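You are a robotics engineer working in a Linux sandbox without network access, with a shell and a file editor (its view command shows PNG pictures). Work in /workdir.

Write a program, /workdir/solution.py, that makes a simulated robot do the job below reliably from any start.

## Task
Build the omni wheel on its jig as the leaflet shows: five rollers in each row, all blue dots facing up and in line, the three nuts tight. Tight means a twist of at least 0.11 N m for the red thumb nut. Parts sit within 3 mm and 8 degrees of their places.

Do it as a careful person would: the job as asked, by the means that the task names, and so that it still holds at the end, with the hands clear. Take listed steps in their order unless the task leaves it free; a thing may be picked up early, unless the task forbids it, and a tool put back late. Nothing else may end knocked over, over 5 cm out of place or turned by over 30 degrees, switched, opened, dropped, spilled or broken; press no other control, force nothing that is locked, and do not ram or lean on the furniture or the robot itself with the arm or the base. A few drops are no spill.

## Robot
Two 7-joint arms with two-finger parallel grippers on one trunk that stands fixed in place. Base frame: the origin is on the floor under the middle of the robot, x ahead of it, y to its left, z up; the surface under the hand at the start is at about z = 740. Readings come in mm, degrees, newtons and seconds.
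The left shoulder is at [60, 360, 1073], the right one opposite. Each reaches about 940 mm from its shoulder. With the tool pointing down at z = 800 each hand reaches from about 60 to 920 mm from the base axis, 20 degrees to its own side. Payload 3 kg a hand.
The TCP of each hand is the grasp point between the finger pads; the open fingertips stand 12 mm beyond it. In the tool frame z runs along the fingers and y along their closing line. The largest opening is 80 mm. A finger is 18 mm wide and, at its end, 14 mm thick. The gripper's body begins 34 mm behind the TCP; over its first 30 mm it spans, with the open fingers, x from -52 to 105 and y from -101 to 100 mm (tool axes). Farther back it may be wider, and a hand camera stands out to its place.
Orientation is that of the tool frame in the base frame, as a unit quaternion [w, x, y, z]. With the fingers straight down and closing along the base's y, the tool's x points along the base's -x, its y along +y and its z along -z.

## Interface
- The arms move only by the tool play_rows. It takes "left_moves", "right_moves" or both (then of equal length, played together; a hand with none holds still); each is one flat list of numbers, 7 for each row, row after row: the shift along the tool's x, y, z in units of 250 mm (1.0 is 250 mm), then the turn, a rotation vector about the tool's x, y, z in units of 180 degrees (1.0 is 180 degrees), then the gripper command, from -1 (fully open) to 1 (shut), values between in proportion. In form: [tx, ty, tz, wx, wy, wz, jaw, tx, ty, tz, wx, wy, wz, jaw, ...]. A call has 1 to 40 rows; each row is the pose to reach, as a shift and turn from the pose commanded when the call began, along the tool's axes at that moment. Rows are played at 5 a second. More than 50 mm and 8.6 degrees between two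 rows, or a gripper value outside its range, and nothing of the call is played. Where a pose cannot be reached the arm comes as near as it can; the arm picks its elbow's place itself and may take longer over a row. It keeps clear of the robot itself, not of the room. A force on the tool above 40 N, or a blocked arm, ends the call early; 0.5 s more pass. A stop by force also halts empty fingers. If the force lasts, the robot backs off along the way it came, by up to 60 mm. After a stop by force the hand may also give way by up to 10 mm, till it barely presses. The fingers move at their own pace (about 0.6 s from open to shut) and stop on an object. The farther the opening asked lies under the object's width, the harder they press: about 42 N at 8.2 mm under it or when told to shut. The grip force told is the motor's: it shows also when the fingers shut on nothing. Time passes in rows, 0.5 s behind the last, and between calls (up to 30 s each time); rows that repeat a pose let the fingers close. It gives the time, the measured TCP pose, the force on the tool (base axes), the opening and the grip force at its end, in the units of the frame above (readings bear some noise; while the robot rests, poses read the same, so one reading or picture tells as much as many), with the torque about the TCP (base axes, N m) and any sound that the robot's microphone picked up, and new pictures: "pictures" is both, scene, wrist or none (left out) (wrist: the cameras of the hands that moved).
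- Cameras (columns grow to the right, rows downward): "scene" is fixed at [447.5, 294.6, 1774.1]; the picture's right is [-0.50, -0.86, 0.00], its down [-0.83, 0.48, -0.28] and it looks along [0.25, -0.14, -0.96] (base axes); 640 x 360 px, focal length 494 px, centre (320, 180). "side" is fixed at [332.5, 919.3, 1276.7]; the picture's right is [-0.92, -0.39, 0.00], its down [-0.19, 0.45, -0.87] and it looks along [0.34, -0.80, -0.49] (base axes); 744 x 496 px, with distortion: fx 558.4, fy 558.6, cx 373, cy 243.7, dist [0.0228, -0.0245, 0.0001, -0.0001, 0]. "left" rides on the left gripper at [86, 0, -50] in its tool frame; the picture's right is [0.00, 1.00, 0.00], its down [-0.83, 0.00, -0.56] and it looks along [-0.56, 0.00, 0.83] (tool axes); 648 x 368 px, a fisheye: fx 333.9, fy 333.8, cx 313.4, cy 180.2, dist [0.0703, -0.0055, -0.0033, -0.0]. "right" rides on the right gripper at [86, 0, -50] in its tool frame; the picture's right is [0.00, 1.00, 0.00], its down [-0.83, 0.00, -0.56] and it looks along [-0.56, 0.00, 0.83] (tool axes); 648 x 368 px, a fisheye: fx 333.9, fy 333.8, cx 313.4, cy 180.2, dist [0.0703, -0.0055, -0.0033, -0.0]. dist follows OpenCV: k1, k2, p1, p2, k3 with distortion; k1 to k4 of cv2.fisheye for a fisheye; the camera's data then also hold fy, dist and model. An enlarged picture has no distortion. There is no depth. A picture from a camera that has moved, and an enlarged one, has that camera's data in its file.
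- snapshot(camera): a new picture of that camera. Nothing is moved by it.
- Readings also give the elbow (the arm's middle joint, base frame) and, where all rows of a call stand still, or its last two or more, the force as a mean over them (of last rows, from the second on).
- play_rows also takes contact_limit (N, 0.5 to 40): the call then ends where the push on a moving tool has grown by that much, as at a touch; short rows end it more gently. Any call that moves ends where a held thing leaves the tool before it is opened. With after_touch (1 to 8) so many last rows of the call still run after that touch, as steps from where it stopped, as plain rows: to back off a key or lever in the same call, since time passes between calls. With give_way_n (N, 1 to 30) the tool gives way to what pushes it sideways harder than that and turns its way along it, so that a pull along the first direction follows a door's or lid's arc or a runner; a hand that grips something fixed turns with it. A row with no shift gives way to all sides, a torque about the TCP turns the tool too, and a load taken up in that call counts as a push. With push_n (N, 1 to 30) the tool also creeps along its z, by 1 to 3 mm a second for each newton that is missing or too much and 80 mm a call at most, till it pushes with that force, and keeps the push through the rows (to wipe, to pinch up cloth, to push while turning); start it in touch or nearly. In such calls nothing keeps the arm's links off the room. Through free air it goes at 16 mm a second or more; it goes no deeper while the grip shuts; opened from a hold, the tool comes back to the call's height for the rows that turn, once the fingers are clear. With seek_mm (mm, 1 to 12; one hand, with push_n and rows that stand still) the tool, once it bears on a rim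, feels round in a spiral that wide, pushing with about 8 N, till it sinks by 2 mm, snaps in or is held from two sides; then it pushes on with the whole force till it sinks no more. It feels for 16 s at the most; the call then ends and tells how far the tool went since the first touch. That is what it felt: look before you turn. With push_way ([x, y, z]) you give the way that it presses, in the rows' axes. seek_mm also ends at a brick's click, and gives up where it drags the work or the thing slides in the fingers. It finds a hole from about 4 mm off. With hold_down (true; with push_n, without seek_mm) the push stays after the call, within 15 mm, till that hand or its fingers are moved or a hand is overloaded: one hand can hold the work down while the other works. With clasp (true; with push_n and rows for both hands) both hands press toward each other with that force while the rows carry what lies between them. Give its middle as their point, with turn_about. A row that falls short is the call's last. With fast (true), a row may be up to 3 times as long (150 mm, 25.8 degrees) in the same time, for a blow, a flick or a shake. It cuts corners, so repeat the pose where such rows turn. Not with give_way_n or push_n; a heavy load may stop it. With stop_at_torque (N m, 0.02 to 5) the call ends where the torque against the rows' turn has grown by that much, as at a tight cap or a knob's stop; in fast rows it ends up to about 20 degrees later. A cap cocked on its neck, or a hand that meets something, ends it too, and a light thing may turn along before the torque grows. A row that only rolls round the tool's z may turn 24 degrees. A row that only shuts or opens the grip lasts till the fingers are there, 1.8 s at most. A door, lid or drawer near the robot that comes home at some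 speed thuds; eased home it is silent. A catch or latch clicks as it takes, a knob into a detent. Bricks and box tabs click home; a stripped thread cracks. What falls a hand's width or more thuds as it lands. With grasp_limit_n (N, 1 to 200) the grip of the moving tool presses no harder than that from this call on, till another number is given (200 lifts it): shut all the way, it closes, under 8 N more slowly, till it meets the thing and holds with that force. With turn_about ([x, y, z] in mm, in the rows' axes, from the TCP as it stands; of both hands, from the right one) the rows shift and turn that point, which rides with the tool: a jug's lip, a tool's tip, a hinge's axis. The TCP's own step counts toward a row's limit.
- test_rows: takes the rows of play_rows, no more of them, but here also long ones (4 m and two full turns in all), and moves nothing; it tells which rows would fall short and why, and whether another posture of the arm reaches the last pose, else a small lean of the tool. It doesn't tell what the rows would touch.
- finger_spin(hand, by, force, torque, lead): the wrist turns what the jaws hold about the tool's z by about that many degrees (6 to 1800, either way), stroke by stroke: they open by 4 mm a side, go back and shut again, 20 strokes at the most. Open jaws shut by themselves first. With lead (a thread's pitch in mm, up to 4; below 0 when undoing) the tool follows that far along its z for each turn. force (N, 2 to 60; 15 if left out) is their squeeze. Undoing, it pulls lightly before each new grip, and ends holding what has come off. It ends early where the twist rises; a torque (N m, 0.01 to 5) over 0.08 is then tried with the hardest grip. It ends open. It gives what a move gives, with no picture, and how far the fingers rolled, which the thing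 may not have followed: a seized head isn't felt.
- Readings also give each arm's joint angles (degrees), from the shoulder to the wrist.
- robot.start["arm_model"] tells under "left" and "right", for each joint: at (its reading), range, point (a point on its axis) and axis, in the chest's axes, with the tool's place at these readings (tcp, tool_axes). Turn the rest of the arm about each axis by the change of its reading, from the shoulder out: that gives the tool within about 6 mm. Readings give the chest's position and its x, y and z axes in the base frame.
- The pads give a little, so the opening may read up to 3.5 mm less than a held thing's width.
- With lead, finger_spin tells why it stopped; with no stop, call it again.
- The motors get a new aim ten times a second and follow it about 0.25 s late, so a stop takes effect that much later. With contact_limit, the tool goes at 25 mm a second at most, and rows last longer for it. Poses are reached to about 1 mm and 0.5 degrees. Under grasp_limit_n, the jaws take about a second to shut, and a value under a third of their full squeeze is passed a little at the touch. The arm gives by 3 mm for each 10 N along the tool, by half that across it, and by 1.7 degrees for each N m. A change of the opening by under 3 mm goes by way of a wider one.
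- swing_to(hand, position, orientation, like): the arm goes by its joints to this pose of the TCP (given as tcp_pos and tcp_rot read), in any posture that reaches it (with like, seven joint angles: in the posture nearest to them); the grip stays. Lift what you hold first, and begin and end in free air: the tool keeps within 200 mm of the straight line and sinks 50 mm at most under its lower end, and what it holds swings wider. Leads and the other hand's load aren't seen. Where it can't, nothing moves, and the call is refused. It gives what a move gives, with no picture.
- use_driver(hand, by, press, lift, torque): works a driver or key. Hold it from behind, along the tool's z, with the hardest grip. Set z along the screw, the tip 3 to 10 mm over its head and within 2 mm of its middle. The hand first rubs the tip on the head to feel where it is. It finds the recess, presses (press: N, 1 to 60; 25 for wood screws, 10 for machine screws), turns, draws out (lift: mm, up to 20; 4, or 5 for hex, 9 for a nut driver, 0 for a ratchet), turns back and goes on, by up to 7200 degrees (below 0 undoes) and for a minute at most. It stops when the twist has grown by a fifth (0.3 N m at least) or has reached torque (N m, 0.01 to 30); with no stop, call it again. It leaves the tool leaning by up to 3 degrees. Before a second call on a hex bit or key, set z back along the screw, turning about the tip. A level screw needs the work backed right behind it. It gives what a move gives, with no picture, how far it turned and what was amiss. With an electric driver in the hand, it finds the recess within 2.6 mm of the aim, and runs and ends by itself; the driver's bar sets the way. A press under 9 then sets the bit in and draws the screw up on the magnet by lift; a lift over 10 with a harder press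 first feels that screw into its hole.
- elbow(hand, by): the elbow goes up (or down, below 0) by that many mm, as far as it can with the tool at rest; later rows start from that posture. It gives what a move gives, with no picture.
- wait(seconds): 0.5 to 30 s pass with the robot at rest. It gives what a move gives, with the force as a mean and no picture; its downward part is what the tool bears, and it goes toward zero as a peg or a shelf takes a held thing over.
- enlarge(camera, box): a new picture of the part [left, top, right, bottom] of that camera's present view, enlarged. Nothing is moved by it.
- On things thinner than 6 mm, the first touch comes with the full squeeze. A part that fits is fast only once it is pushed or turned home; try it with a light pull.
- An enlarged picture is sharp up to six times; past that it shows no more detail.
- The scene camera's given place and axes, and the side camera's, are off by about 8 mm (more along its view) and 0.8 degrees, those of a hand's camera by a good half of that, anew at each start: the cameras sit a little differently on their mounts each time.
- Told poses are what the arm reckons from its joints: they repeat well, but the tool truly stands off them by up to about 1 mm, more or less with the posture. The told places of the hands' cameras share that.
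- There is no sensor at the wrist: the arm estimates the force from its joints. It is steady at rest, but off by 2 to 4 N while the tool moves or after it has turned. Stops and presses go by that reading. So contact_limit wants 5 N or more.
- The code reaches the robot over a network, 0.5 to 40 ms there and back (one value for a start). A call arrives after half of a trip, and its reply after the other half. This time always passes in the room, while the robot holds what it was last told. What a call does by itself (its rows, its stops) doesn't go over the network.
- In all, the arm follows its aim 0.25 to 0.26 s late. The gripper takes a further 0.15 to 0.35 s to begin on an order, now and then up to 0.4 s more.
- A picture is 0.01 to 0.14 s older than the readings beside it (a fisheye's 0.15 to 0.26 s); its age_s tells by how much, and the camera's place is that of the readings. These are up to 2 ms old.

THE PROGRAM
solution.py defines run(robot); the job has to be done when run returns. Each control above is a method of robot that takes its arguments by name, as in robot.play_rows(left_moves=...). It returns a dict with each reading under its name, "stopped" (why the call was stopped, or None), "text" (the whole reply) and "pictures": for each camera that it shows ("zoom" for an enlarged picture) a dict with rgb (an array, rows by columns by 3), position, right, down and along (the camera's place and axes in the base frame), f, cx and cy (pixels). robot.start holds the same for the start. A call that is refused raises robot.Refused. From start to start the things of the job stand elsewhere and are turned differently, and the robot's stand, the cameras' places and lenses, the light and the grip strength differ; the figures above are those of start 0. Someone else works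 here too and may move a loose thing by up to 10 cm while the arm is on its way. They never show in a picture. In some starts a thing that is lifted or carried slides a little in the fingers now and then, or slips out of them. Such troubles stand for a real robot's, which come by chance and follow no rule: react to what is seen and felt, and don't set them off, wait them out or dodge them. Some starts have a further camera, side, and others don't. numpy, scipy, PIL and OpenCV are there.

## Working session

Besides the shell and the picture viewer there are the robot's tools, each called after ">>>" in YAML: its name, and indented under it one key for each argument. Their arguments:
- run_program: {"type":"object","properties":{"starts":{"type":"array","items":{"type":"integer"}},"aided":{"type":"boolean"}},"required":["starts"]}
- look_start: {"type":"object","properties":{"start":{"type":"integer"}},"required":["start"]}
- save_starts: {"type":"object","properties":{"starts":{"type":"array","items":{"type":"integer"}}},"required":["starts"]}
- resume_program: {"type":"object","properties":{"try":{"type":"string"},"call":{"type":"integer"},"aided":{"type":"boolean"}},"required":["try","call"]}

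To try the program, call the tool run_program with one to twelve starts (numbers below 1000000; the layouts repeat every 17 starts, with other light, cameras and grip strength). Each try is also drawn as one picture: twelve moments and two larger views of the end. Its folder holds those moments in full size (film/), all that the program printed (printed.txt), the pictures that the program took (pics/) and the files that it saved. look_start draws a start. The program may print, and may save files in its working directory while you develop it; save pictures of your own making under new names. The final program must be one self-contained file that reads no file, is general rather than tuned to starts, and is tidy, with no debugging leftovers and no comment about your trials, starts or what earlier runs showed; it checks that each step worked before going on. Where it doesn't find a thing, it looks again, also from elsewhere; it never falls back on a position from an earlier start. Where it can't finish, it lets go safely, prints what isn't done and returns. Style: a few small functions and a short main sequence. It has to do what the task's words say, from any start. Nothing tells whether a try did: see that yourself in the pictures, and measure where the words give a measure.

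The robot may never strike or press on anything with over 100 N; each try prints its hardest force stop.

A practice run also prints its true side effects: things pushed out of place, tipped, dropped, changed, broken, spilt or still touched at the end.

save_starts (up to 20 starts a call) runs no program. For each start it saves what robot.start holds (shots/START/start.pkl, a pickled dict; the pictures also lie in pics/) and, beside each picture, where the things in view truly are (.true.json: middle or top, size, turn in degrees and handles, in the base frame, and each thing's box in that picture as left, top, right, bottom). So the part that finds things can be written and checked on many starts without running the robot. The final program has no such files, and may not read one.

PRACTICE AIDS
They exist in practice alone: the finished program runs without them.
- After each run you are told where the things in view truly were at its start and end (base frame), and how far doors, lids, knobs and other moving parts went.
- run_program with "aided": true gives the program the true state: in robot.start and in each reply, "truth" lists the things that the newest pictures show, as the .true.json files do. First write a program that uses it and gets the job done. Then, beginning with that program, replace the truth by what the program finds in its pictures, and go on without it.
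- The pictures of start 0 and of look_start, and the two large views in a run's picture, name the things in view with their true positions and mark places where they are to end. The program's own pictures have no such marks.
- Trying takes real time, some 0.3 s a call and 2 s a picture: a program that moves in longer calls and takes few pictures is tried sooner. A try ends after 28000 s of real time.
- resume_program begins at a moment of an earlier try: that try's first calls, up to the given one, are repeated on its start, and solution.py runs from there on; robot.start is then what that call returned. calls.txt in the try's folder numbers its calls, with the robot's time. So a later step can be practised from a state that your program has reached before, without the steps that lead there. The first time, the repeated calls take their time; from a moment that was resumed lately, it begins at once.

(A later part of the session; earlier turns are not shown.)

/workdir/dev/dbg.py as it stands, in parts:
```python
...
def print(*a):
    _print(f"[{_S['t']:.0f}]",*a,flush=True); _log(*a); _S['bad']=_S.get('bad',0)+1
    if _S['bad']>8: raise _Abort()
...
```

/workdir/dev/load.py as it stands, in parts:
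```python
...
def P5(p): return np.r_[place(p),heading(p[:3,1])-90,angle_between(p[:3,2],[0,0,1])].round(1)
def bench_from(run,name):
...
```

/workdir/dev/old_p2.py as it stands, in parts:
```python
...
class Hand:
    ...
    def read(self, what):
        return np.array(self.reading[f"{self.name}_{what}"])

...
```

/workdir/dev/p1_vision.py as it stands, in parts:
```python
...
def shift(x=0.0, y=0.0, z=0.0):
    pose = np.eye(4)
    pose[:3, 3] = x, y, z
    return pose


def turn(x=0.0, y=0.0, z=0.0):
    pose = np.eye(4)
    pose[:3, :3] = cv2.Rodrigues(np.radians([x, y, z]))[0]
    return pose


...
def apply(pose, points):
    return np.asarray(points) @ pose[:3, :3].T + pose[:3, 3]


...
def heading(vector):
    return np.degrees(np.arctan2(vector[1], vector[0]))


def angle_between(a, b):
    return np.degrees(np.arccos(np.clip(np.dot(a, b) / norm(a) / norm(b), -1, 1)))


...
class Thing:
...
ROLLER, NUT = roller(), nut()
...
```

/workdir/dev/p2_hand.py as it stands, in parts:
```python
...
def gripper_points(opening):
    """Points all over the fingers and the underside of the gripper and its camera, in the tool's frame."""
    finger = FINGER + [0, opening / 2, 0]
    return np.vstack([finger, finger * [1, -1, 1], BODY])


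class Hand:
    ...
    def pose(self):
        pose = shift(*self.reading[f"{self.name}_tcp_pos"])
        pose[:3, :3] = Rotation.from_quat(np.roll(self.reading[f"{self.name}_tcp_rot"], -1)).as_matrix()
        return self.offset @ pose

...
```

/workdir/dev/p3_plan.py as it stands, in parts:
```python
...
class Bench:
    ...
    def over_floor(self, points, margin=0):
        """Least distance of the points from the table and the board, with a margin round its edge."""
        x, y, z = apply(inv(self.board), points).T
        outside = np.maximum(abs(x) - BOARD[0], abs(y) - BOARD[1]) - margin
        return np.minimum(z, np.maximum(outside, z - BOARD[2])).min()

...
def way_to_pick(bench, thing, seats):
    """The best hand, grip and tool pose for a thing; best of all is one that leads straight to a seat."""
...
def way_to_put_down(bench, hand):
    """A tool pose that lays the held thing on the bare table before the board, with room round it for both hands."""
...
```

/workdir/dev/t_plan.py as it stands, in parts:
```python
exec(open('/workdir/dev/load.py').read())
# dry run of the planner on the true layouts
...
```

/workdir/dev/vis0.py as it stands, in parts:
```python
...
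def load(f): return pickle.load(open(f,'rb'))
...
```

```bash
cd /workdir/dev; cat > /tmp/t.py <<'E'
exec(open('/workdir/dev/load.py').read())
b,steps=bench_from('018_start0','step12'); seats=steps['nuts']
th=[t for t in b.loose if abs(t.pose[2,2])<.5][0]; print(th.pose[:3,2])
h,g,tool=way_to_pick(b,th,seats); print(h.name,NUT.grips.index(g),P5(tool),(tool@inv(g.pose))[:3,2])
b.loose.remove(th)
for yaw in (0,):
  th=Thing(NUT,shift(455,21,745.6)@turn(y=180)); b.loose.append(th)
  for k in range(5):
    h,g,tool=way_to_pick(b,th,seats); print('pick',h.name,NUT.grips.index(g),P5(tool),g.pitch,'clear',b.over_floor(apply(tool,gripper_points(24))))
    if not g.drawback: break
    b.loose.remove(th); h.grip=g; h.load=Thing(NUT,inv(g.pose)); h.aim=tool@shift(z=-32)
    t,=way_to_put_down(b,h); p=t@h.load.pose; print(' put',P5(t),P5(p),b.over_floor(apply(p,NUT.hull)))
    tilt=angle_between(p[:3,2],[0,0,1]); h.load=None; h.aim=t@shift(z=-55)
    th=Thing(NUT,shift(*p[:2,3],745.6) if tilt<45 else shift(*p[:2,3],747.4)@turn(z=heading(p[:3,2]))@turn(y=90)); b.loose.append(th)
E
python3 /tmp/t.py; python3 t_plan.py 0 2 4
```

```text
[ 1.   -0.02  0.01]
left 4 [498.2 345.3 756.6  -1.  150.6] [ 1.   -0.02  0.01]
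pick left 45 [449.8  18.  756.8  30.  150. ] 40 clear 1.6887096774194106
 put [462.9   6.3 758.7  47.8 140. ] [457.2   0.  749.2  47.8 110. ] 0.6000000000000227
pick left 1 [454.8  -2.7 757.3  47.8 160. ] 40 clear 2.7412697072271612
 put [461.8   5.  756.8  47.8 140. ] [457.2   0.  748.8  47.8  30. ] 0.6000000000000227
pick left 0 [457.2   0.  754.1   0.  180. ] 0.0 clear 2.1000000000000227
0 Ln(700,38)>(366,0) Ln(703,230)>(396,125) Lr Lr Lr Rr Rr Lm Lr Lr Lr Lr Lr Rs Lng2/20(493,344)>(456,0) Ln Ln Ln rows 594 5s
2 Ln(749,90)>(426,25) Rn(750,-27)>(366,0) Lrg10/15(824,19)>(356,-100) Lr Lr Rr Lr Rr Lm Lr Lr Rr Rr Rr Rs Ln Ln Ln rows 578 5s
4 Rn(717,-168)>(426,-50) Rr Rr/20 Rr Rr Rr Lm Lr Rr Rr Lr Lr Rs Rn Rn Rn rows 494 4s
```

>>> run_program:
  starts: [17,19,21,22]
  aided: true

```text
start 17: the program ran to its end; ended at 349 s after 285 calls; force stops 0; side effects: wj roller9 is still touched; picture: runs/021_start17/film.png
truly, at the start (base frame, mm): orange middle plate middle [747.0, 320.0, 774.0], turned -90.0 degrees; silver side plate middle [748.0, -60.0, 767.0], turned -90.0 degrees; black roller middle [462.0, -35.0, 751.0], turned 173.0 degrees; black roller middle [699.0, 462.0, 759.0], turned 32.0 degrees; black roller middle [628.0, 529.0, 751.0], turned -22.0 degrees; black roller middle [559.0, 150.0, 759.0], turned -120.0 degrees; black roller middle [613.0, 458.0, 759.0], turned -23.0 degrees; black roller middle [471.0, -138.0, 751.0], turned -138.0 degrees; black roller middle [460.0, 66.0, 751.0], turned 129.0 degrees; black roller middle [633.0, -172.0, 759.0], turned -156.0 degrees; black roller middle [785.0, 110.0, 759.0], turned 143.0 degrees; black roller middle [591.0, 21.0, 759.0], turned 6.0 degrees; red thumb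 nut middle [493.0, 344.0, 747.0], turned -92.0 degrees; red thumb nut middle [700.0, 38.0, 753.0], turned 10.0 degrees; red thumb nut middle [703.0, 230.0, 753.0], turned 94.0 degrees; silver wheel hub middle [674.0, 130.0, 791.0], turned -90.0 degrees
truly, at the end (base frame, mm): orange middle plate middle [747.0, 320.0, 774.0], turned -90.0 degrees; silver side plate middle [748.0, -60.0, 767.0], turned -90.0 degrees; black roller middle [462.0, -35.0, 751.0], turned 173.0 degrees; black roller middle [697.0, 464.0, 759.0], turned 32.0 degrees; black roller middle [628.0, 529.0, 751.0], turned -22.0 degrees; black roller middle [726.0, 130.0, 776.0], turned -90.0 degrees; black roller middle [612.0, 455.0, 759.0], turned -23.0 degrees; black roller middle [471.0, -138.0, 751.0], turned -138.0 degrees; black roller middle [395.0, 10.0, 751.0], turned 119.0 degrees; black roller middle [632.0, -169.0, 759.0], turned -156.0 degrees; black roller middle [387.0, -100.0, 751.0], turned 125.0 degrees; black roller middle [589.0, 40.0, 760.0], turned 15.0 degrees; red thumb nut middle [493.0, 344.0, 747.0], turned -92.0 degrees; red thumb nut middle [396.0, 124.0, 745.0], turned 3.0 degrees; red thumb nut middle [367.0, -1.0, 745.0], turned 17.0 degrees; silver wheel hub middle [674.0, 130.0, 791.0], turned -90.0 degrees
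[135] Trying again: the fingers missed the roller.
[155] Trying again: the fingers missed the roller.
[180] Trying again: the fingers missed the roller.
[201] Trying again: the fingers missed the roller.
[221] Trying again: the fingers missed the roller.
[241] Trying again: the fingers missed the roller.
[313] Trying again: the fingers missed the roller.
[331] Trying again: the fingers missed the roller.
[349] Trying again: the fingers missed the roller.
aborted

start 19: the program crashed; ended at 551 s after 371 calls; force stops 0; side effects: none; picture: runs/021_start19/film.png
truly, at the start (base frame, mm): orange middle plate middle [747.0, 220.0, 774.0], turned -90.0 degrees; silver side plate middle [748.0, -160.0, 767.0], turned -90.0 degrees; black roller middle [640.0, 358.0, 759.0], turned 71.0 degrees; black roller middle [483.0, 313.0, 751.0], turned 152.0 degrees; black roller middle [509.0, 236.0, 759.0], turned -11.0 degrees; black roller middle [824.0, 19.0, 759.0], turned 154.0 degrees; black roller middle [467.0, 101.0, 751.0], turned -138.0 degrees; black roller middle [559.0, -67.0, 759.0], turned 47.0 degrees; black roller middle [452.0, -72.0, 751.0], turned -117.0 degrees; black roller middle [480.0, -257.0, 751.0], turned -99.0 degrees; black roller middle [581.0, -356.0, 751.0], turned -47.0 degrees; black roller middle [711.0, -287.0, 759.0], turned 180.0 degrees; red thumb nut middle [820.0, 150.0, 753.0], turned -76.0 degrees; red thumb nut middle [749.0, 90.0, 753.0], turned -109.0 degrees; red thumb nut middle [750.0, -27.0, 753.0], turned -28.0 degrees; silver wheel hub middle [674.0, 30.0, 791.0], turned -90.0 degrees
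truly, at the end (base frame, mm): orange middle plate middle [675.0, 31.0, 790.0], turned -91.0 degrees; silver side plate middle [677.0, 31.0, 807.0], turned -91.0 degrees; black roller middle [717.0, 1.0, 799.0], turned 53.0 degrees; black roller middle [624.0, 32.0, 799.0], turned 90.0 degrees; black roller middle [692.0, 79.0, 776.0], turned -19.0 degrees; black roller middle [717.0, 61.0, 799.0], turned 125.0 degrees; black roller middle [690.0, -18.0, 776.0], turned -163.0 degrees; black roller middle [634.0, 61.0, 776.0], turned 53.0 degrees; black roller middle [634.0, 1.0, 776.0], turned -55.0 degrees; black roller middle [659.0, -17.0, 799.0], turned -18.0 degrees; black roller middle [660.0, 80.0, 799.0], turned 17.0 degrees; black roller middle [726.0, 30.0, 776.0], turned 89.0 degrees; red thumb nut middle [665.0, 49.0, 821.0], turned -58.0 degrees; red thumb nut middle [426.0, 27.0, 745.0], turned -152.0 degrees; red thumb nut middle [366.0, 0.0, 745.0], turned 26.0 degrees; silver wheel hub middle [674.0, 31.0, 791.0], turned -91.0 degrees
Traceback (most recent call last):
  File "solution.py", line 1301, in run
    try: _run(robot)
         ~~~~^^^^^^^
  File "solution.py", line 1279, in run
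    do_step(bench, steps[name])
    ~~~~~~~^^^^^^^^^^^^^^^^^^^^
  File "solution.py", line 1361, in do_step
    _ds(b,s)
    ~~~^^^^^
  File "solution.py", line 1309, in g
    r=f(*a,**k)
  File "solution.py", line 1235, in do_step
    if advance(bench, seats):
       ~~~~~~~^^^^^^^^^^^^^^
  File "solution.py", line 1217, in advance
    (screw_down if high[0].part is NUT else rock)(bench, high[0])
    ~~~~~~~~~~~~~~~~~~~~~~~~~~~~~~~~~~~~~~~~~~~~~^^^^^^^^^^^^^^^^
  File "solution.py", line 1309, in g
    r=f(*a,**k)
  File "solution.py", line 1156, in screw_down
    stroke(hand, 18, 1)
    ~~~~~~^^^^^^^^^^^^^
  File "solution.py", line 1310, in g
    if after: after(r,*a,**k)
              ~~~~~^^^^^^^^^^
  File "solution.py", line 1352, in <lambda>
    _wrap('stroke',lambda r,h,sq,n:_log('   stroke',h.name,'%.2f'%r,'g',_S['g'],_W[:-1],'e',_S['e'],'F',_S['F']),lambda *a:_W.clear())
                                                                        ~~^^^^^
KeyError: 'g'

start 21: the program crashed; ended at 488 s after 354 calls; force stops 0; side effects: none; picture: runs/021_start21/film.png
truly, at the start (base frame, mm): orange middle plate middle [747.0, 120.0, 774.0], turned -90.0 degrees; silver side plate middle [748.0, -260.0, 767.0], turned -90.0 degrees; black roller middle [664.0, 326.0, 751.0], turned -179.0 degrees; black roller middle [508.0, -111.0, 759.0], turned 180.0 degrees; black roller middle [539.0, 114.0, 759.0], turned 177.0 degrees; black roller middle [706.0, 220.0, 759.0], turned 2.0 degrees; black roller middle [510.0, 253.0, 759.0], turned -120.0 degrees; black roller middle [460.0, 42.0, 751.0], turned 36.0 degrees; black roller middle [465.0, -343.0, 751.0], turned -47.0 degrees; black roller middle [605.0, -185.0, 760.0],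 turned -147.0 degrees; black roller middle [839.0, -151.0, 759.0], turned -119.0 degrees; black roller middle [774.0, -169.0, 759.0], turned -179.0 degrees; red thumb nut middle [792.0, -109.0, 753.0], turned -173.0 degrees; red thumb nut middle [717.0, -168.0, 753.0], turned 122.0 degrees; red thumb nut middle [654.0, -192.0, 753.0], turned -78.0 degrees; silver wheel hub middle [674.0, -70.0, 791.0], turned -90.0 degrees
truly, at the end (base frame, mm): orange middle plate middle [675.0, -70.0, 790.0], turned -90.0 degrees; silver side plate middle [676.0, -70.0, 807.0], turned -90.0 degrees; black roller middle [716.0, -40.0, 799.0], turned 126.0 degrees; black roller middle [634.0, -101.0, 776.0], turned 127.0 degrees; black roller middle [691.0, -21.0, 776.0], turned 163.0 degrees; black roller middle [717.0, -100.0, 799.0], turned 54.0 degrees; black roller middle [625.0, -71.0, 799.0], turned -90.0 degrees; black roller middle [659.0, -22.0, 799.0], turned 18.0 degrees; black roller middle [660.0, -119.0, 799.0], turned -18.0 degrees; black roller middle [633.0, -40.0, 776.0], turned -126.0 degrees; black roller middle [726.0, -70.0, 776.0], turned -90.0 degrees; black roller middle [691.0, -118.0, 776.0], turned -162.0 degrees; red thumb nut middle [665.0, -88.0, 821.0], turned -49.0 degrees; red thumb nut middle [426.0, -50.0, 745.0], turned 150.0 degrees; red thumb nut middle [654.0, -192.0, 753.0], turned -78.0 degrees; silver wheel hub middle [674.0, -70.0, 791.0], turned -89.0 degrees
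Traceback (most recent call last):
  File "solution.py", line 1301, in run
    try: _run(robot)
         ~~~~^^^^^^^
  File "solution.py", line 1279, in run
    do_step(bench, steps[name])
    ~~~~~~~^^^^^^^^^^^^^^^^^^^^
  File "solution.py", line 1361, in do_step
    _ds(b,s)
    ~~~^^^^^
  File "solution.py", line 1309, in g
    r=f(*a,**k)
  File "solution.py", line 1235, in do_step
    if advance(bench, seats):
       ~~~~~~~^^^^^^^^^^^^^^
  File "solution.py", line 1217, in advance
    (screw_down if high[0].part is NUT else rock)(bench, high[0])
    ~~~~~~~~~~~~~~~~~~~~~~~~~~~~~~~~~~~~~~~~~~~~~^^^^^^^^^^^^^^^^
  File "solution.py", line 1309, in g
    r=f(*a,**k)
  File "solution.py", line 1156, in screw_down
    stroke(hand, 18, 1)
    ~~~~~~^^^^^^^^^^^^^
  File "solution.py", line 1310, in g
    if after: after(r,*a,**k)
              ~~~~~^^^^^^^^^^
  File "solution.py", line 1352, in <lambda>
    _wrap('stroke',lambda r,h,sq,n:_log('   stroke',h.name,'%.2f'%r,'g',_S['g'],_W[:-1],'e',_S['e'],'F',_S['F']),lambda *a:_W.clear())
                                                                        ~~^^^^^
KeyError: 'g'

start 22: the program crashed; ended at 501 s after 351 calls; force stops 0; side effects: none; picture: runs/021_start22/film.png
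truly, at the start (base frame, mm): orange middle plate middle [747.0, 170.0, 774.0], turned -90.0 degrees; silver side plate middle [748.0, -210.0, 767.0], turned -90.0 degrees; black roller middle [640.0, 242.0, 759.0], turned -112.0 degrees; black roller middle [511.0, 126.0, 759.0], turned -32.0 degrees; black roller middle [582.0, 222.0, 759.0], turned 101.0 degrees; black roller middle [642.0, 393.0, 751.0], turned -69.0 degrees; black roller middle [473.0, 155.0, 751.0], turned 143.0 degrees; black roller middle [624.0, 87.0, 759.0], turned -24.0 degrees; black roller middle [464.0, -60.0, 751.0], turned 129.0 degrees; black roller middle [458.0, -128.0, 751.0], turned 104.0 degrees; black roller middle [786.0, -21.0, 759.0], turned -119.0 degrees; black roller middle [572.0, -371.0, 755.0], turned 97.0 degrees; red thumb nut middle [715.0, 338.0, 745.0], turned 180.0 degrees; red thumb nut middle [431.0, 236.0, 745.0], turned 160.0 degrees; red thumb nut middle [523.0, -263.0, 753.0], turned -32.0 degrees; silver wheel hub middle [674.0, -20.0, 791.0], turned -90.0 degrees
truly, at the end (base frame, mm): orange middle plate middle [675.0, -19.0, 790.0], turned -90.0 degrees; silver side plate middle [676.0, -19.0, 807.0], turned -90.0 degrees; black roller middle [691.0, -67.0, 776.0], turned -162.0 degrees; black roller middle [725.0, -19.0, 776.0], turned -90.0 degrees; black roller middle [624.0, -19.0, 799.0], turned 90.0 degrees; black roller middle [659.0, 30.0, 799.0], turned -162.0 degrees; black roller middle [716.0, -49.0, 799.0], turned 54.0 degrees; black roller middle [633.0, -49.0, 776.0], turned -54.0 degrees; black roller middle [690.0, 30.0, 776.0], turned 162.0 degrees; black roller middle [715.0, 11.0, 799.0], turned 126.0 degrees; black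 roller middle [633.0, 11.0, 776.0], turned -126.0 degrees; black roller middle [659.0, -67.0, 799.0], turned 162.0 degrees; red thumb nut middle [664.0, -1.0, 821.0], turned -83.0 degrees; red thumb nut middle [431.0, 236.0, 745.0], turned 160.0 degrees; red thumb nut middle [523.0, -263.0, 753.0], turned -32.0 degrees; silver wheel hub middle [673.0, -19.0, 791.0], turned -90.0 degrees
Traceback (most recent call last):
  File "solution.py", line 1301, in run
    try: _run(robot)
         ~~~~^^^^^^^
  File "solution.py", line 1279, in run
    do_step(bench, steps[name])
    ~~~~~~~^^^^^^^^^^^^^^^^^^^^
  File "solution.py", line 1361, in do_step
    _ds(b,s)
    ~~~^^^^^
  File "solution.py", line 1309, in g
    r=f(*a,**k)
  File "solution.py", line 1235, in do_step
    if advance(bench, seats):
       ~~~~~~~^^^^^^^^^^^^^^
  File "solution.py", line 1217, in advance
    (screw_down if high[0].part is NUT else rock)(bench, high[0])
    ~~~~~~~~~~~~~~~~~~~~~~~~~~~~~~~~~~~~~~~~~~~~~^^^^^^^^^^^^^^^^
  File "solution.py", line 1309, in g
    r=f(*a,**k)
  File "solution.py", line 1156, in screw_down
    stroke(hand, 18, 1)
    ~~~~~~^^^^^^^^^^^^^
  File "solution.py", line 1310, in g
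    if after: after(r,*a,**k)
              ~~~~~^^^^^^^^^^
  File "solution.py", line 1352, in <lambda>
    _wrap('stroke',lambda r,h,sq,n:_log('   stroke',h.name,'%.2f'%r,'g',_S['g'],_W[:-1],'e',_S['e'],'F',_S['F']),lambda *a:_W.clear())
                                                                        ~~^^^^^
KeyError: 'g'
```

```bash
cd /workdir; grep -v "rec v" runs/021_start17/log.txt | sed -n 8,60p | cut -c1-220; for s in 19 21 22; do grep -h -E "PICKED|play" runs/021_start$s/log.txt | cut -c1-130; echo; done; grep -h "PICKED roller" runs/018*/log.txt | awk '{print $6,$8}' | sort | uniq -c
```

```text
[74|129] SURVEY missing [0, 0, 0, 0] n 15
[74|129] STEP roller
[74|129] PICK nut [703.7 231.6 753.7  -0.    0.6]
[90|153] PICKED nut left grip 0 w 12.9 [704.  230.4 794.2  30.  179.3] J [22.3, 42.4, -11.4, 100.8, 11.5, 38.0, 34.8]
[101|168] PUT [366.9   0.  809.7 -49.5 180. ]
[101|168] PICK nut [700.8  38.6 753.6  -0.    0.3]
[116|187] PICKED nut left grip 0 w 13.7 [700.9  37.9 794.2 -30.  179.4] J [25.7, 50.8, 1.2, 83.9, -1.3, 44.8, -2.5]
[125|198] PUT [396.9 125.  809.7 -34.9 180. ]
[125|199] PICK roller [786.  109.8 759.4  52.9   0.3]
[135|207] Trying again: the fingers missed the roller.
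[141|215]   wheel v48 0.94 [ 0.05  0.11 38.81 -0.12]
[141|216]   SEAT 0 False -0.3 v49 0.04 [-0.2   0.03 -0.33 -0.4  -0.    1.28]
[141|217]   SEAT 1 False 3.0 v50 0.08 [ 0.09 -0.47  5.66 -0.02 -0.01 -0.  ]
[141|219]   SEAT 2 False 0.1 v51 0.20 [-0.95  0.68  0.13 -0.14 -0.   -0.24]
[141|220]   SEAT 3 False 6.5 v52 0.08 [ 0.61  0.36  6.53  0.04  0.01 -0.15]
[141|221]   SEAT 4 False 0.1 v53 0.00 [ 0.14  0.75  0.11  0.08 -0.   -0.06]
[141|231] SURVEY missing [0, 0, 0, 0] n 15
[141|231] PICK roller [786.3 106.9 759.4  53.1   0.3]
[155|240] Trying again: the fingers missed the roller.
[163|248]   wheel v62 0.94 [ 0.12 -0.04 38.79 -0.12]
[163|249]   SEAT 0 False -0.4 v63 0.05 [-0.44  0.   -0.38 -0.44 -0.01  1.28]
[163|250]   SEAT 1 False 3.7 v64 0.06 [-0.08 -0.74  5.34 -0.02 -0.01  0.  ]
[163|252]   SEAT 2 False 0.2 v65 0.23 [-1.17  0.7   0.24 -0.14 -0.   -0.1 ]
[163|253]   SEAT 3 False 6.5 v66 0.09 [ 0.52  0.44  6.46  0.05  0.01 -0.12]
[163|254]   SEAT 4 False 0.2 v67 0.01 [ 0.32  0.74  0.19  0.05 -0.    0.04]
[163|262] SURVEY missing [0, 0, 0, 0] n 15
[163|263] PICK roller [785.6 106.9 759.4  53.6   0.4]
[180|279] Trying again: the fingers missed the roller.
[186|290]   wheel v75 0.93 [ 0.07 -0.02 38.78 -0.11]
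[186|291]   SEAT 0 False -0.1 v76 0.03 [-0.03  0.04 -0.1  -0.3  -0.    0.96]
[186|293]   SEAT 1 False 4.2 v77 0.06 [-0.21 -0.67  5.56 -0.03 -0.    0.  ]
[186|295]   SEAT 2 False 5.2 v78 0.20 [-1.45  0.82  5.22 -0.31  0.    0.05]
[186|297]   SEAT 3 False 6.7 v79 0.08 [ 0.79  0.36  6.66  0.03  0.01 -0.16]
[186|298]   SEAT 4 False -0.0 v80 0.01 [ 0.1   0.58 -0.04  0.05 -0.    0.2 ]
[186|310] SURVEY missing [0, 0, 0, 0] n 15
[186|310] PICK roller [789.6 110.1 759.4  53.6   0.5]
[201|327] Trying again: the fingers missed the roller.
[208|341]   wheel v89 0.94 [ 0.11 -0.12 38.75 -0.12]
[208|343]   SEAT 0 False -0.5 v90 0.04 [-0.33 -0.03 -0.51 -0.41 -0.    1.08]
[208|344]   SEAT 1 False 3.1 v91 0.08 [-0.13 -0.43  5.72 -0.03 -0.01  0.09]
[208|346]   SEAT 2 False 0.3 v92 0.22 [-1.09  0.6   0.25 -0.13 -0.01 -0.22]
[208|347]   SEAT 3 False 6.6 v93 0.08 [ 0.51  0.35  6.58  0.04  0.01 -0.12]
[208|349]   SEAT 4 False -0.1 v94 0.01 [ 0.22  0.87 -0.14  0.1   0.    0.03]
[208|358] SURVEY missing [0, 0, 0, 0] n 15
[208|358] PICK roller [789.7 108.9 759.4  54.1   0.4]
[221|372] Trying again: the fingers missed the roller.
[227|383]   wheel v102 0.94 [ 0.02  0.05 38.94 -0.13]
[227|384]   SEAT 0 False -0.4 v103 0.04 [-0.37 -0.   -0.41 -0.41 -0.01  1.14]
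[227|385]   SEAT 1 False 3.4 v104 0.06 [-0.55 -0.76  5.28 -0.02 -0.01 -0.03]
[227|387]   SEAT 2 False 5.2 v105 0.19 [-1.42  0.79  5.18 -0.29  0.    0.02]
[227|388]   SEAT 3 False 6.7 v106 0.08 [ 0.52  0.37  6.67  0.03  0.   -0.16]
[227|389]   SEAT 4 False -0.1 v107 0.00 [ 0.26  0.86 -0.12  0.08 -0.    0.14]
[227|399] SURVEY missing [0, 0, 0, 0] n 15
[95|145] PICKED nut left grip 0 w 12.9 [749.3  90.5 794.2   0.  179.5] J [13.7, 55.4, 10.3, 75.8, -11.6, 49.3, 27.2]
[120|171] PICKED nut right grip 0 w 12.9 [750.8 -27.  794.2   0.  179.3] J [18.1, 61.5, 12.0, 64.5, -13.1, 54.6, 31.5]
[147|197] PICKED roller left grip 10 w 21.1 [814.1  23.2 798.5 -25.7 165.1] J [17.1, 67.6, 11.8, 56.6, -14.1, 42.1, 3.7]
[168|217] PICKED roller left grip 0 w 32.9 [559.2 -67.2 807.2 -42.8 179.9] J [25.9, 41.1, 15.7, 101.3, -16.4, 39.9, 7.9]
[188|238] PICKED roller left grip 0 w 32.9 [467.5 100.3 799.2 -47.7 179.8] J [14.4, 21.7, 15.5, 139.2, -16.7, 20.8, -2.9]
[218|271] PICKED roller right grip 0 w 32.9 [452.7 -72.8 799.2 -26.7 179.8] J [9.5, 23.3, 23.1, 138.2, -23.9, 21.9, 79.7]
[244|306] PICKED roller left grip 0 w 32.9 [ 509.5  236.2  807.2 -100.9  179.9] J [13.6, 17.6, 1.5, 143.1, -1.6, 19.3, -84.3]
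[274|355] PICKED roller right grip 0 w 32.9 [ 711.6 -287.2  807.2   89.6  179.8] J [1.2, 39.8, 5.5, 102.0, -5.4, 38.5, -80.1]
[305|412] PICKED middle plate left grip 5 w 58.5 [730.6 220.1 820.8   0.1 179.9] J [3.9, 43.0, 9.0, 94.1, -9.1, 43.7, 17.0]
[332|465] PICKED roller left grip 0 w 32.9 [640.5 357.7 807.2 -19.1 179.8] J [-9.9, 30.5, 9.6, 119.7, -9.9, 30.6, -12.0]
[361|510] PICKED roller left grip 0 w 32.9 [483.6 312.6 799.2  62.2 179.9] J [10.2, 15.1, -3.3, 150.3, 3.7, 14.4, 65.5]
[374|536]   play left False miss [-0.66  0.26 -2.9   0.24  0.13  0.15] F [0.2, -0.1, 0.6] w 32.9 ['stopped in row 7 (left hand): c
[392|561] PICKED roller right grip 0 w 32.9 [ 480.2 -256.6  799.2   -9.3  180. ] J [0.7, 16.1, 10.9, 149.1, -11.9, 15.2, 32.2]
[414|598] PICKED roller right grip 0 w 32.9 [357.3 -98.  799.2  32.7 180. ] J [11.0, 14.0, 24.7, 154.9, -24.8, 13.3, 26.4]
[442|641] PICKED roller right grip 0 w 32.9 [ 581.9 -356.3  799.2   43.3  180. ] J [-22.6, 26.5, 20.6, 131.3, -21.6, 25.4, -27.6]
[472|699] PICKED side plate right grip 5 w 56.2 [ 730.7 -159.9  808.2    0.   179.8] J [4.5, 47.2, 14.4, 89.5, -14.8, 45.1, 25.2]
[483|723]   play right False miss [ 0.39 -0.08 -8.25 -0.02 -0.05  0.01] F [-1.7, 0.2, -1.0] w 56.2 ['stopped in row 5 (right hand)
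[514|782] PICKED nut left grip 0 w 12.9 [819.5 150.2 794.2 -15.  179.3] J [11.1, 67.9, 8.2, 51.9, -9.1, 60.2, 3.9]
[526|813]   play left False miss [ 0.12 -0.25 -3.29 -0.05 -0.07 -0.06] F [-0.9, 0.8, 0.5] w 12.9 ['stopped in row 8 (left hand): c

[88|143] PICKED nut right grip 0 w 12.9 [ 716.8 -166.8  794.2  -30.   179.3] J [11.0, 45.5, 6.2, 93.7, -7.7, 41.2, 51.3]
[109|166] PICKED roller right grip 0 w 32.9 [ 774.4 -168.2  807.2 -268.1  179.9] J [-3.2, 57.4, 25.6, 74.7, -26.6, 54.1, -64.3]
[138|194] PICKED roller right grip 0 w 32.9 [ 824.6 -142.2  804.3  -28.8  160. ] J [23.1, 59.3, -7.6, 70.9, -13.7, 37.4, 58.7]
[162|218] PICKED roller right grip 0 w 32.9 [ 608.4 -183.   807.2  -57.4  176.1] J [19.9, 30.5, -1.8, 118.1, -0.2, 35.1, 75.6]
[188|245] PICKED roller right grip 0 w 32.9 [ 508.2 -110.4  807.2   89.7  180. ] J [0.1, 25.6, 26.2, 133.1, -26.3, 26.0, -41.7]
[212|274] PICKED roller right grip 0 w 32.9 [538.6 114.8 807.2  86.4 179.8] J [23.1, 45.8, 24.6, 96.2, -25.8, 43.9, -26.2]
[243|325] PICKED middle plate left grip 8 w 56.7 [760.9 111.6 820.5 -35.9 179.8] J [11.4, 53.8, 11.2, 74.4, -11.3, 52.8, -11.0]
[272|380] PICKED roller left grip 0 w 33.2 [706.2 221.4 807.2 -88.1 179.9] J [-4.9, 42.7, 18.7, 99.5, -19.5, 41.2, -64.3]
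[294|421] PICKED roller left grip 0 w 33.2 [460.6  42.2 799.2 -53.4 179.9] J [21.5, 24.8, 14.9, 133.5, -15.8, 23.3, -3.6]
[324|471] PICKED roller right grip 0 w 32.9 [ 465.3 -342.2  799.2   43.3  180. ] J [1.6, 13.2, 0.8, 154.1, -0.6, 12.6, -40.7]
[351|518] PICKED roller left grip 0 w 32.9 [510.  253.2 807.2 -30.3 179.9] J [4.6, 17.6, 7.6, 143.6, -6.7, 19.1, -12.2]
[377|560] PICKED roller left grip 0 w 33.2 [ 664.1  326.3  799.2 -268.6  180. ] J [18.2, 35.3, -14.7, 113.5, 15.3, 33.1, 84.6]
[413|638] PICKED side plate right grip 5 w 56.3 [ 730.6 -259.3  808.1    0.   180. ] J [2.7, 43.1, 6.6, 95.9, -6.9, 41.4, 12.6]
[441|695] PICKED nut right grip 0 w 13.6 [ 792.6 -108.4  794.2 -225.   179.3] J [3.5, 67.4, 27.1, 57.9, -28.0, 60.8, -105.6]
[454|729]   play right False miss [ 0.62  0.53 -2.81 -0.16 -0.01  0.33] F [-0.1, -0.4, 0.5] w 12.9 ['stopped in row 8 (right hand)

[96|148] PICKED roller left grip 0 w 32.9 [775.5 -14.4 805.5 -29.1 165. ] J [18.6, 61.9, 13.1, 66.9, -16.6, 37.8, 5.8]
[108|163]   play left False miss [-0.   -0.43 -3.16  0.01 -0.03 -0.08] F [0.5, 0.7, 1.6] w 32.9 ['stopped in row 8 (left hand): co
[129|181] PICKED roller right grip 0 w 32.9 [624.4  86.7 807.2  66.1 179.8] J [24.4, 51.4, 17.8, 83.0, -18.6, 48.6, -17.8]
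[156|208] PICKED roller right grip 0 w 32.9 [505.1 114.8 805.5  57.8 165. ] J [29.2, 38.1, 16.0, 114.0, -20.1, 15.4, 1.4]
[179|233] PICKED roller right grip 0 w 32.9 [463.7 -59.6 799.2  39.3 179.8] J [21.3, 23.4, 13.5, 135.8, -14.3, 22.0, 7.3]
[210|266] PICKED roller left grip 0 w 32.9 [640.9 244.3 807.2 -21.6 177.9] J [2.0, 31.8, 8.6, 117.3, -4.4, 31.6, -8.4]
[236|313] PICKED middle plate left grip 5 w 57.7 [730.  170.5 820.3   0.  180. ] J [14.1, 44.2, 1.9, 91.2, -1.9, 44.5, 17.0]
[266|360] PICKED roller left grip 0 w 32.9 [581.7 221.8 807.2  11.  179.9] J [14.8, 25.4, -0.1, 128.8, 0.5, 25.8, 25.3]
[292|396] PICKED roller right grip 0 w 32.9 [ 458.1 -128.3  799.2   14.1  179.8] J [11.2, 19.4, 16.0, 143.5, -16.4, 18.6, 28.0]
[321|433] PICKED roller left grip 0 w 32.9 [473.1 155.7 799.2  53.6 179.9] J [0.2, 20.4, 22.0, 143.1, -23.7, 19.5, 97.1]
[353|485] PICKED roller right grip 0 w 32.9 [ 571.7 -389.4  799.     6.8  157.3] J [-3.4, 25.3, -3.4, 129.2, 44.1, 36.0, -51.3]
[384|532] PICKED roller left grip 0 w 32.9 [642.8 394.2 799.2  20.8 179.9] J [-6.4, 31.5, 2.8, 119.1, -2.5, 29.4, 18.9]
[419|598] PICKED side plate right grip 5 w 55.9 [ 730.7 -209.7  808.    -0.   179.9] J [4.5, 44.6, 9.2, 93.2, -9.3, 43.1, 17.8]
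[451|656] PICKED nut left grip 0 w 13.7 [715.  339.3 786.2 -90.  179.6] J [-3.3, 42.2, 5.2, 101.5, -4.9, 36.4, -85.3]
[465|688]   play left False miss [ 0.54  0.44 -3.36 -0.11 -0.18  0.1 ] F [0.7, -0.9, 1.4] w 13.7 ['stopped in row 7 (left hand): c

     11 0 32.9
     20 0 33.0
      2 0 33.1
      6 0 33.2
      1 0 33.3
      1 13 21.2
```

View /workdir/runs/021_start17/film.png

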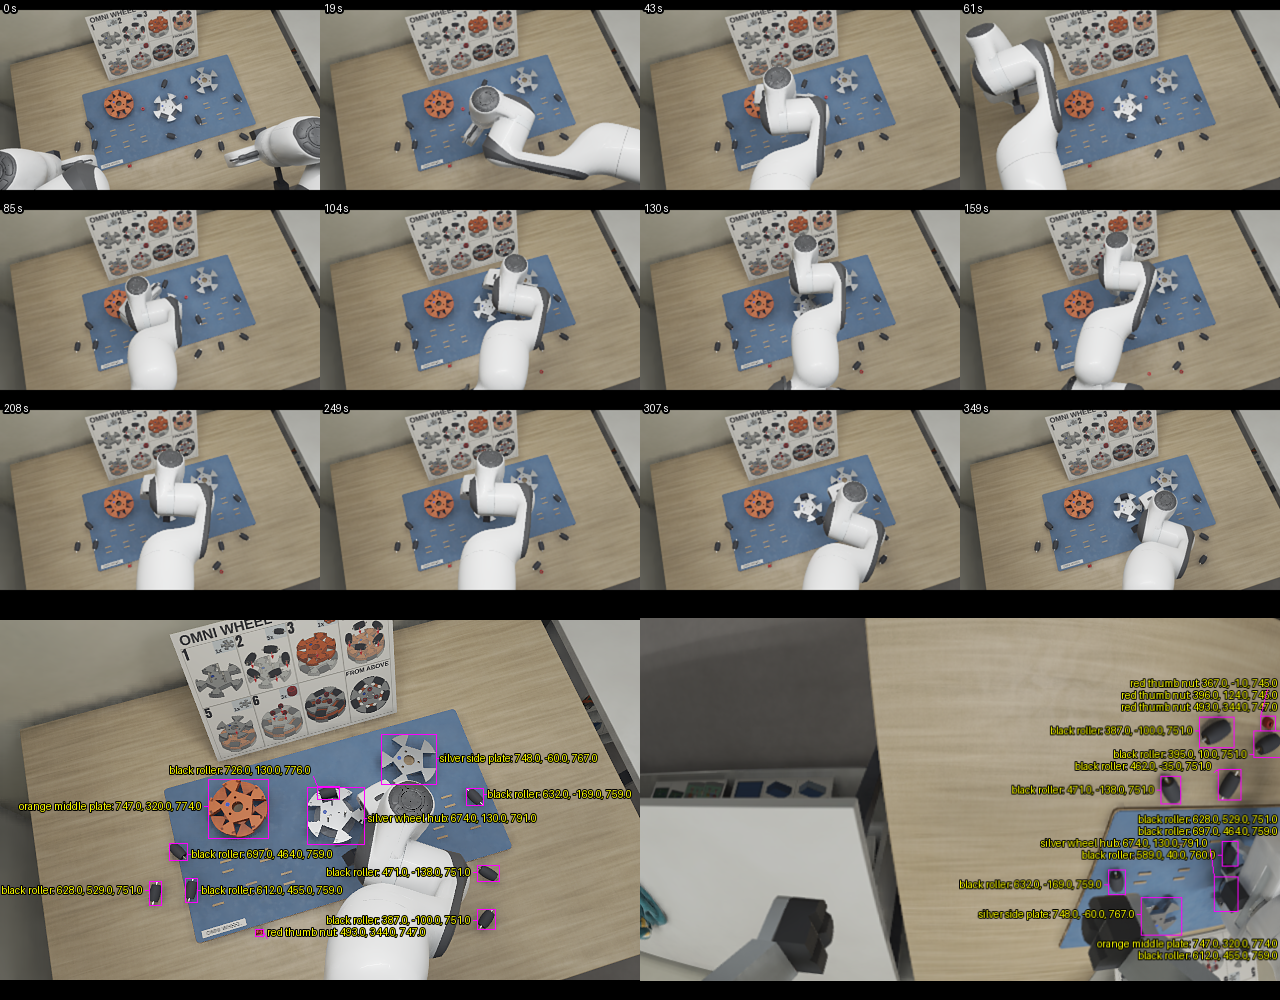

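```bash
cd /workdir; awk '($2>124 && $2<140) || ($2>149 && $2<158)' runs/021_start17/calls.txt; grep -n -E "rec v|PICK|PUT|FITTED|Trying|play" runs/021_start17/log.txt | sed -n 36,90p | cut -c1-170; grep -c . runs/021_start17/log.txt; awk '($2>160 && $2<172)' runs/021_start19/calls.txt
```

```text
97 125.3 s play_rows
98 125.4 s enlarge
99 129.5 s play_rows
100 129.6 s enlarge
101 130.7 s play_rows
102 133.4 s play_rows
103 134.8 s play_rows
104 136.4 s play_rows
105 137.9 s play_rows
120 149.5 s play_rows
121 149.5 s enlarge
122 150.7 s play_rows
123 153.4 s play_rows
124 155.1 s play_rows
125 156.7 s play_rows
45:[74|129] PICK nut [703.7 231.6 753.7  -0.    0.6]
46:[79|132]    rec v43 nut [704. 232. 754.] -> nut [704.6 231.  753.    0.    0.7] 0.95
47:[90|153] PICKED nut left grip 0 w 12.9 [704.  230.4 794.2  30.  179.3] J [22.3, 42.4, -11.4, 100.8, 11.5, 38.0, 34.8]
48:[101|168]    rec v44 nut [367.   0. 746.] -> nut [367.4  -0.2 745.3  -0.    0.6] 0.97
49:[101|168] PUT [366.9   0.  809.7 -49.5 180. ]
50:[101|168] PICK nut [700.8  38.6 753.6  -0.    0.3]
51:[104|172]    rec v45 nut [701.  39. 754.] -> nut [701.7  37.4 752.9  -0.    0.6] 0.98
52:[116|187] PICKED nut left grip 0 w 13.7 [700.9  37.9 794.2 -30.  179.4] J [25.7, 50.8, 1.2, 83.9, -1.3, 44.8, -2.5]
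53:[125|198]    rec v46 nut [397. 125. 746.] -> nut [396.2 125.2 745.1  -0.    0.6] 0.92
54:[125|198] PUT [396.9 125.  809.7 -34.9 180. ]
55:[125|199] PICK roller [786.  109.8 759.4  52.9   0.3]
56:[130|203]    rec v47 roller [786. 110. 759.] -> roller [784.7 107.3 760.1  52.9   0.1] 0.91
57:[135|207] Trying again: the fingers missed the roller.
64:[141|224]    rec v55 roller [593.  41. 783.] -> None
65:[141|225]    rec v56 roller [641. 153. 783.] -> None
66:[141|227]    rec v57 roller [645. 107. 783.] -> None
67:[141|228]    rec v58 roller [687. 168. 783.] -> None
68:[141|229]    rec v59 roller [690. 267. 783.] -> None
69:[141|231]    rec v60 roller [761. 114. 783.] -> roller [784.6 107.4 761.1  53.1   0.3] 0.89
71:[141|231] PICK roller [786.3 106.9 759.4  53.1   0.3]
72:[150|235]    rec v61 roller [786. 107. 759.] -> roller [785.5 105.2 759.3  52.7   0.3] 0.82
73:[155|240] Trying again: the fingers missed the roller.
80:[163|257]    rec v69 roller [593.  40. 783.] -> None
81:[163|258]    rec v70 roller [641. 153. 783.] -> None
82:[163|260]    rec v71 roller [687. 168. 783.] -> None
83:[163|261]    rec v72 roller [689. 268. 783.] -> None
84:[163|262]    rec v73 roller [761. 114. 783.] -> roller [784.4 107.3 760.6  53.6   0.4] 0.91
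86:[163|263] PICK roller [785.6 106.9 759.4  53.6   0.4]
87:[171|268]    rec v74 roller [786. 107. 759.] -> roller [785.8 106.3 759.8  53.2   0.2] 0.91
88:[180|279] Trying again: the fingers missed the roller.
95:[186|301]    rec v82 roller [593.  39. 783.] -> None
96:[186|303]    rec v83 roller [639. 151. 783.] -> None
97:[186|305]    rec v84 roller [645. 109. 783.] -> None
98:[186|307]    rec v85 roller [687. 168. 783.] -> None
99:[186|308]    rec v86 roller [689. 268. 783.] -> None
100:[186|310]    rec v87 roller [764. 117. 783.] -> roller [787.8 110.6 761.1  53.6   0.5] 0.87
102:[186|310] PICK roller [789.6 110.1 759.4  53.6   0.5]
103:[195|318]    rec v88 roller [790. 110. 759.] -> roller [788.9 108.5 759.1  53.2   0.2] 0.82
104:[201|327] Trying again: the fingers missed the roller.
111:[208|352]    rec v96 roller [593.  40. 783.] -> None
112:[208|353]    rec v97 roller [639. 152. 783.] -> None
113:[208|355]    rec v98 roller [689. 167. 783.] -> None
114:[208|356]    rec v99 roller [689. 268. 783.] -> None
115:[208|358]    rec v100 roller [764. 116. 783.] -> roller [787.9 109.4 761.2  54.1   0.4] 0.89
117:[208|358] PICK roller [789.7 108.9 759.4  54.1   0.4]
118:[215|364]    rec v101 roller [790. 109. 759.] -> roller [789.6 108.5 760.5  53.6   0.4] 0.9
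119:[221|372] Trying again: the fingers missed the roller.
126:[227|392]    rec v109 roller [593.  40. 784.] -> None
127:[227|393]    rec v110 roller [641. 153. 784.] -> None
128:[227|395]    rec v111 roller [645. 108. 784.] -> None
129:[227|396]    rec v112 roller [687. 168. 784.] -> None
130:[227|398]    rec v113 roller [690. 267. 784.] -> None
131:[227|399]    rec v114 roller [767. 115. 784.] -> roller [789.7 109.3 761.3  54.2   0.3] 0.9
133:[227|399] PICK roller [791.7 108.8 759.4  54.2   0.3]
134:[236|406]    rec v115 roller [792. 109. 759.] -> roller [790.8 107.2 759.2  53.7   0.2] 0.83
173
107 160.6 s play_rows
108 160.6 s enlarge
109 161.8 s play_rows
110 164.5 s play_rows
111 166.2 s play_rows
112 167.6 s play_rows
113 170.5 s play_rows
114 170.5 s enlarge
115 170.6 s enlarge
```

```bash
cd /workdir; cat > dev/x9.py <<'E'

np.set_printoptions(suppress=True,linewidth=200,precision=2)
def run(robot):
    n='left'
    print('\n'.join(l for l in robot.start['text'].split('\n') if not l.startswith(('right','truth'))))
    r=robot.snapshot(camera=n); cv2.imwrite('s0.png',r['pictures'][n]['rgb'][:,:,::-1]); print([t for t in r['truth'] if 'roller' in t['name'] and t['centre'][0]>750])
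    r=robot.enlarge(camera=n,box=[213,168,413,368]); cv2.imwrite('s1.png',r['pictures']['zoom']['rgb'][:,:,::-1])
    for i in range(3):
        r=robot.play_rows(left_moves=[0,0,0,0,0,0,1]*3); print(r['t'],r[n+'_gripper_width'],r[n+'_gripper_force'],r[n+'_force'])
    r=robot.play_rows(left_moves=[0,0,0,0,0,0,1]*3,grasp_limit_n=200); print(r['t'],r[n+'_gripper_width'],r[n+'_gripper_force'],r[n+'_force'])
E
cat dev/p1_vision.py dev/x9.py > solution.py;  grep -n -E "PICK|PUT|FITTED|Trying|play" runs/021_start17/log.txt | tail -14 | cut -c1-170
```

```text
133:[227|399] PICK roller [791.7 108.8 759.4  54.2   0.3]
135:[241|413] Trying again: the fingers missed the roller.
148:[248|440] PICK roller [793.8 107.1 759.4  53.9   0.4]
150:[262|455] PICKED roller left grip 16 w 21.1 [790.9 108.1 799.7 -36.4 175.1] J [17.6, 59.3, 1.8, 68.1, 0.1, 47.9, -18.1]
152:[272|471] PUT [383.3 -95.5 815.2 -54.6 175. ]
153:[272|472] PICK roller [ 558.4  150.   759.4 -210.7    0.1]
155:[288|497] PICKED roller left grip 0 w 33.1 [556.7 152.2 807.2 -30.8 179.9] J [23.5, 25.6, -0.7, 128.7, 0.8, 25.7, -8.6]
159:[300|520] FITTED roller 0 left twist 19 [ 0.17  0.57 -0.95  0.14 -0.3  -0.22] F [0.5, 2.0, 1.0]
161:[303|527] PICK roller [ 591.3   21.2  759.4 -263.9    0.4]
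163:[313|541] Trying again: the fingers missed the roller.
166:[320|554] PICK roller [ 592.8   21.9  759.4 -262.1    0.8]
168:[331|570] Trying again: the fingers missed the roller.
171:[338|583] PICK roller [ 590.6   41.5  759.4 -255.4    0.7]
173:[349|597] Trying again: the fingers missed the roller.
```

>>> resume_program:
  try: "021_start17"
  call: 103
  aided: true

```text
start 17: the program ran to its end; ended at 139 s after 6 calls; force stops 0; side effects: wj roller8 is still touched; picture: runs/022_start17/film.png
truly, at the start (base frame, mm): orange middle plate middle [747.0, 320.0, 774.0], turned -90.0 degrees; silver side plate middle [748.0, -60.0, 767.0], turned -90.0 degrees; black roller middle [462.0, -35.0, 751.0], turned 173.0 degrees; black roller middle [699.0, 462.0, 759.0], turned 32.0 degrees; black roller middle [628.0, 529.0, 751.0], turned -22.0 degrees; black roller middle [559.0, 150.0, 759.0], turned -120.0 degrees; black roller middle [613.0, 458.0, 759.0], turned -23.0 degrees; black roller middle [471.0, -138.0, 751.0], turned -138.0 degrees; black roller middle [460.0, 66.0, 751.0], turned 129.0 degrees; black roller middle [633.0, -172.0, 759.0], turned -156.0 degrees; black roller middle [785.0, 110.0, 759.0], turned 143.0 degrees; black roller middle [591.0, 21.0, 759.0], turned 6.0 degrees; red thumb nut middle [493.0, 344.0, 747.0], turned -92.0 degrees; red thumb nut middle [700.0, 38.0, 753.0], turned 10.0 degrees; red thumb nut middle [703.0, 230.0, 753.0], turned 94.0 degrees; silver wheel hub middle [674.0, 130.0, 791.0], turned -90.0 degrees
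truly, at the end (base frame, mm): orange middle plate middle [747.0, 320.0, 774.0], turned -90.0 degrees; silver side plate middle [748.0, -60.0, 767.0], turned -90.0 degrees; black roller middle [462.0, -35.0, 751.0], turned 173.0 degrees; black roller middle [697.0, 464.0, 759.0], turned 32.0 degrees; black roller middle [628.0, 529.0, 751.0], turned -22.0 degrees; black roller middle [557.0, 151.0, 759.0], turned -121.0 degrees; black roller middle [612.0, 455.0, 759.0], turned -23.0 degrees; black roller middle [471.0, -138.0, 751.0], turned -138.0 degrees; black roller middle [395.0, 10.0, 751.0], turned 119.0 degrees; black roller middle [632.0, -169.0, 759.0], turned -156.0 degrees; black roller middle [783.0, 108.0, 760.0], turned 143.0 degrees; black roller middle [591.0, 20.0, 759.0], turned 6.0 degrees; red thumb nut middle [493.0, 344.0, 747.0], turned -92.0 degrees; red thumb nut middle [396.0, 124.0, 745.0], turned 3.0 degrees; red thumb nut middle [367.0, -1.0, 745.0], turned 17.0 degrees; silver wheel hub middle [674.0, 130.0, 791.0], turned -90.0 degrees
t: 134.8
left_tcp_pos: [786.0, 106.8, 773.5]
left_tcp_rot: [0.002, -0.445, 0.895, 0.0]
left_force: [0.4, 0.5, 0.0]
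left_mean force: [0.38, 0.49, 0.26]
left_torque: [0.09, 0.1, 0.07]
left_gripper_width: 41.0
left_gripper_force: 22.2
left_joint angles: [27.1, 64.9, -12.7, 61.4, 14.0, 54.9, 66.4]
left_elbow: [353.0, 230.0, 1133.9]
left joints allow a turn about the tool's z of: [300.0, -60.0]
chest position: [-0.3, -0.0, 1073.1]
chest axes: [[1.0, 0.0, 0.0], [0.0, 1.0, 0.0], [0.0, 0.0, 1.0]]
[{'name': 'black roller', 'centre': [783.0, 108.0, 760.0], 'size': [48.0, 22.0, 22.0], 'yaw': 143.0, 'tilt': 18, 'foot_top_z': [742.0, 778.0]}]
136.0 41.0 22.3 [0.3, 0.6, 0.3]
137.1 41.0 22.4 [0.3, 0.7, 0.4]
138.2 41.0 22.5 [0.4, 0.8, 0.1]
139.3 40.6 39.4 [0.4, 1.1, 0.2]
```

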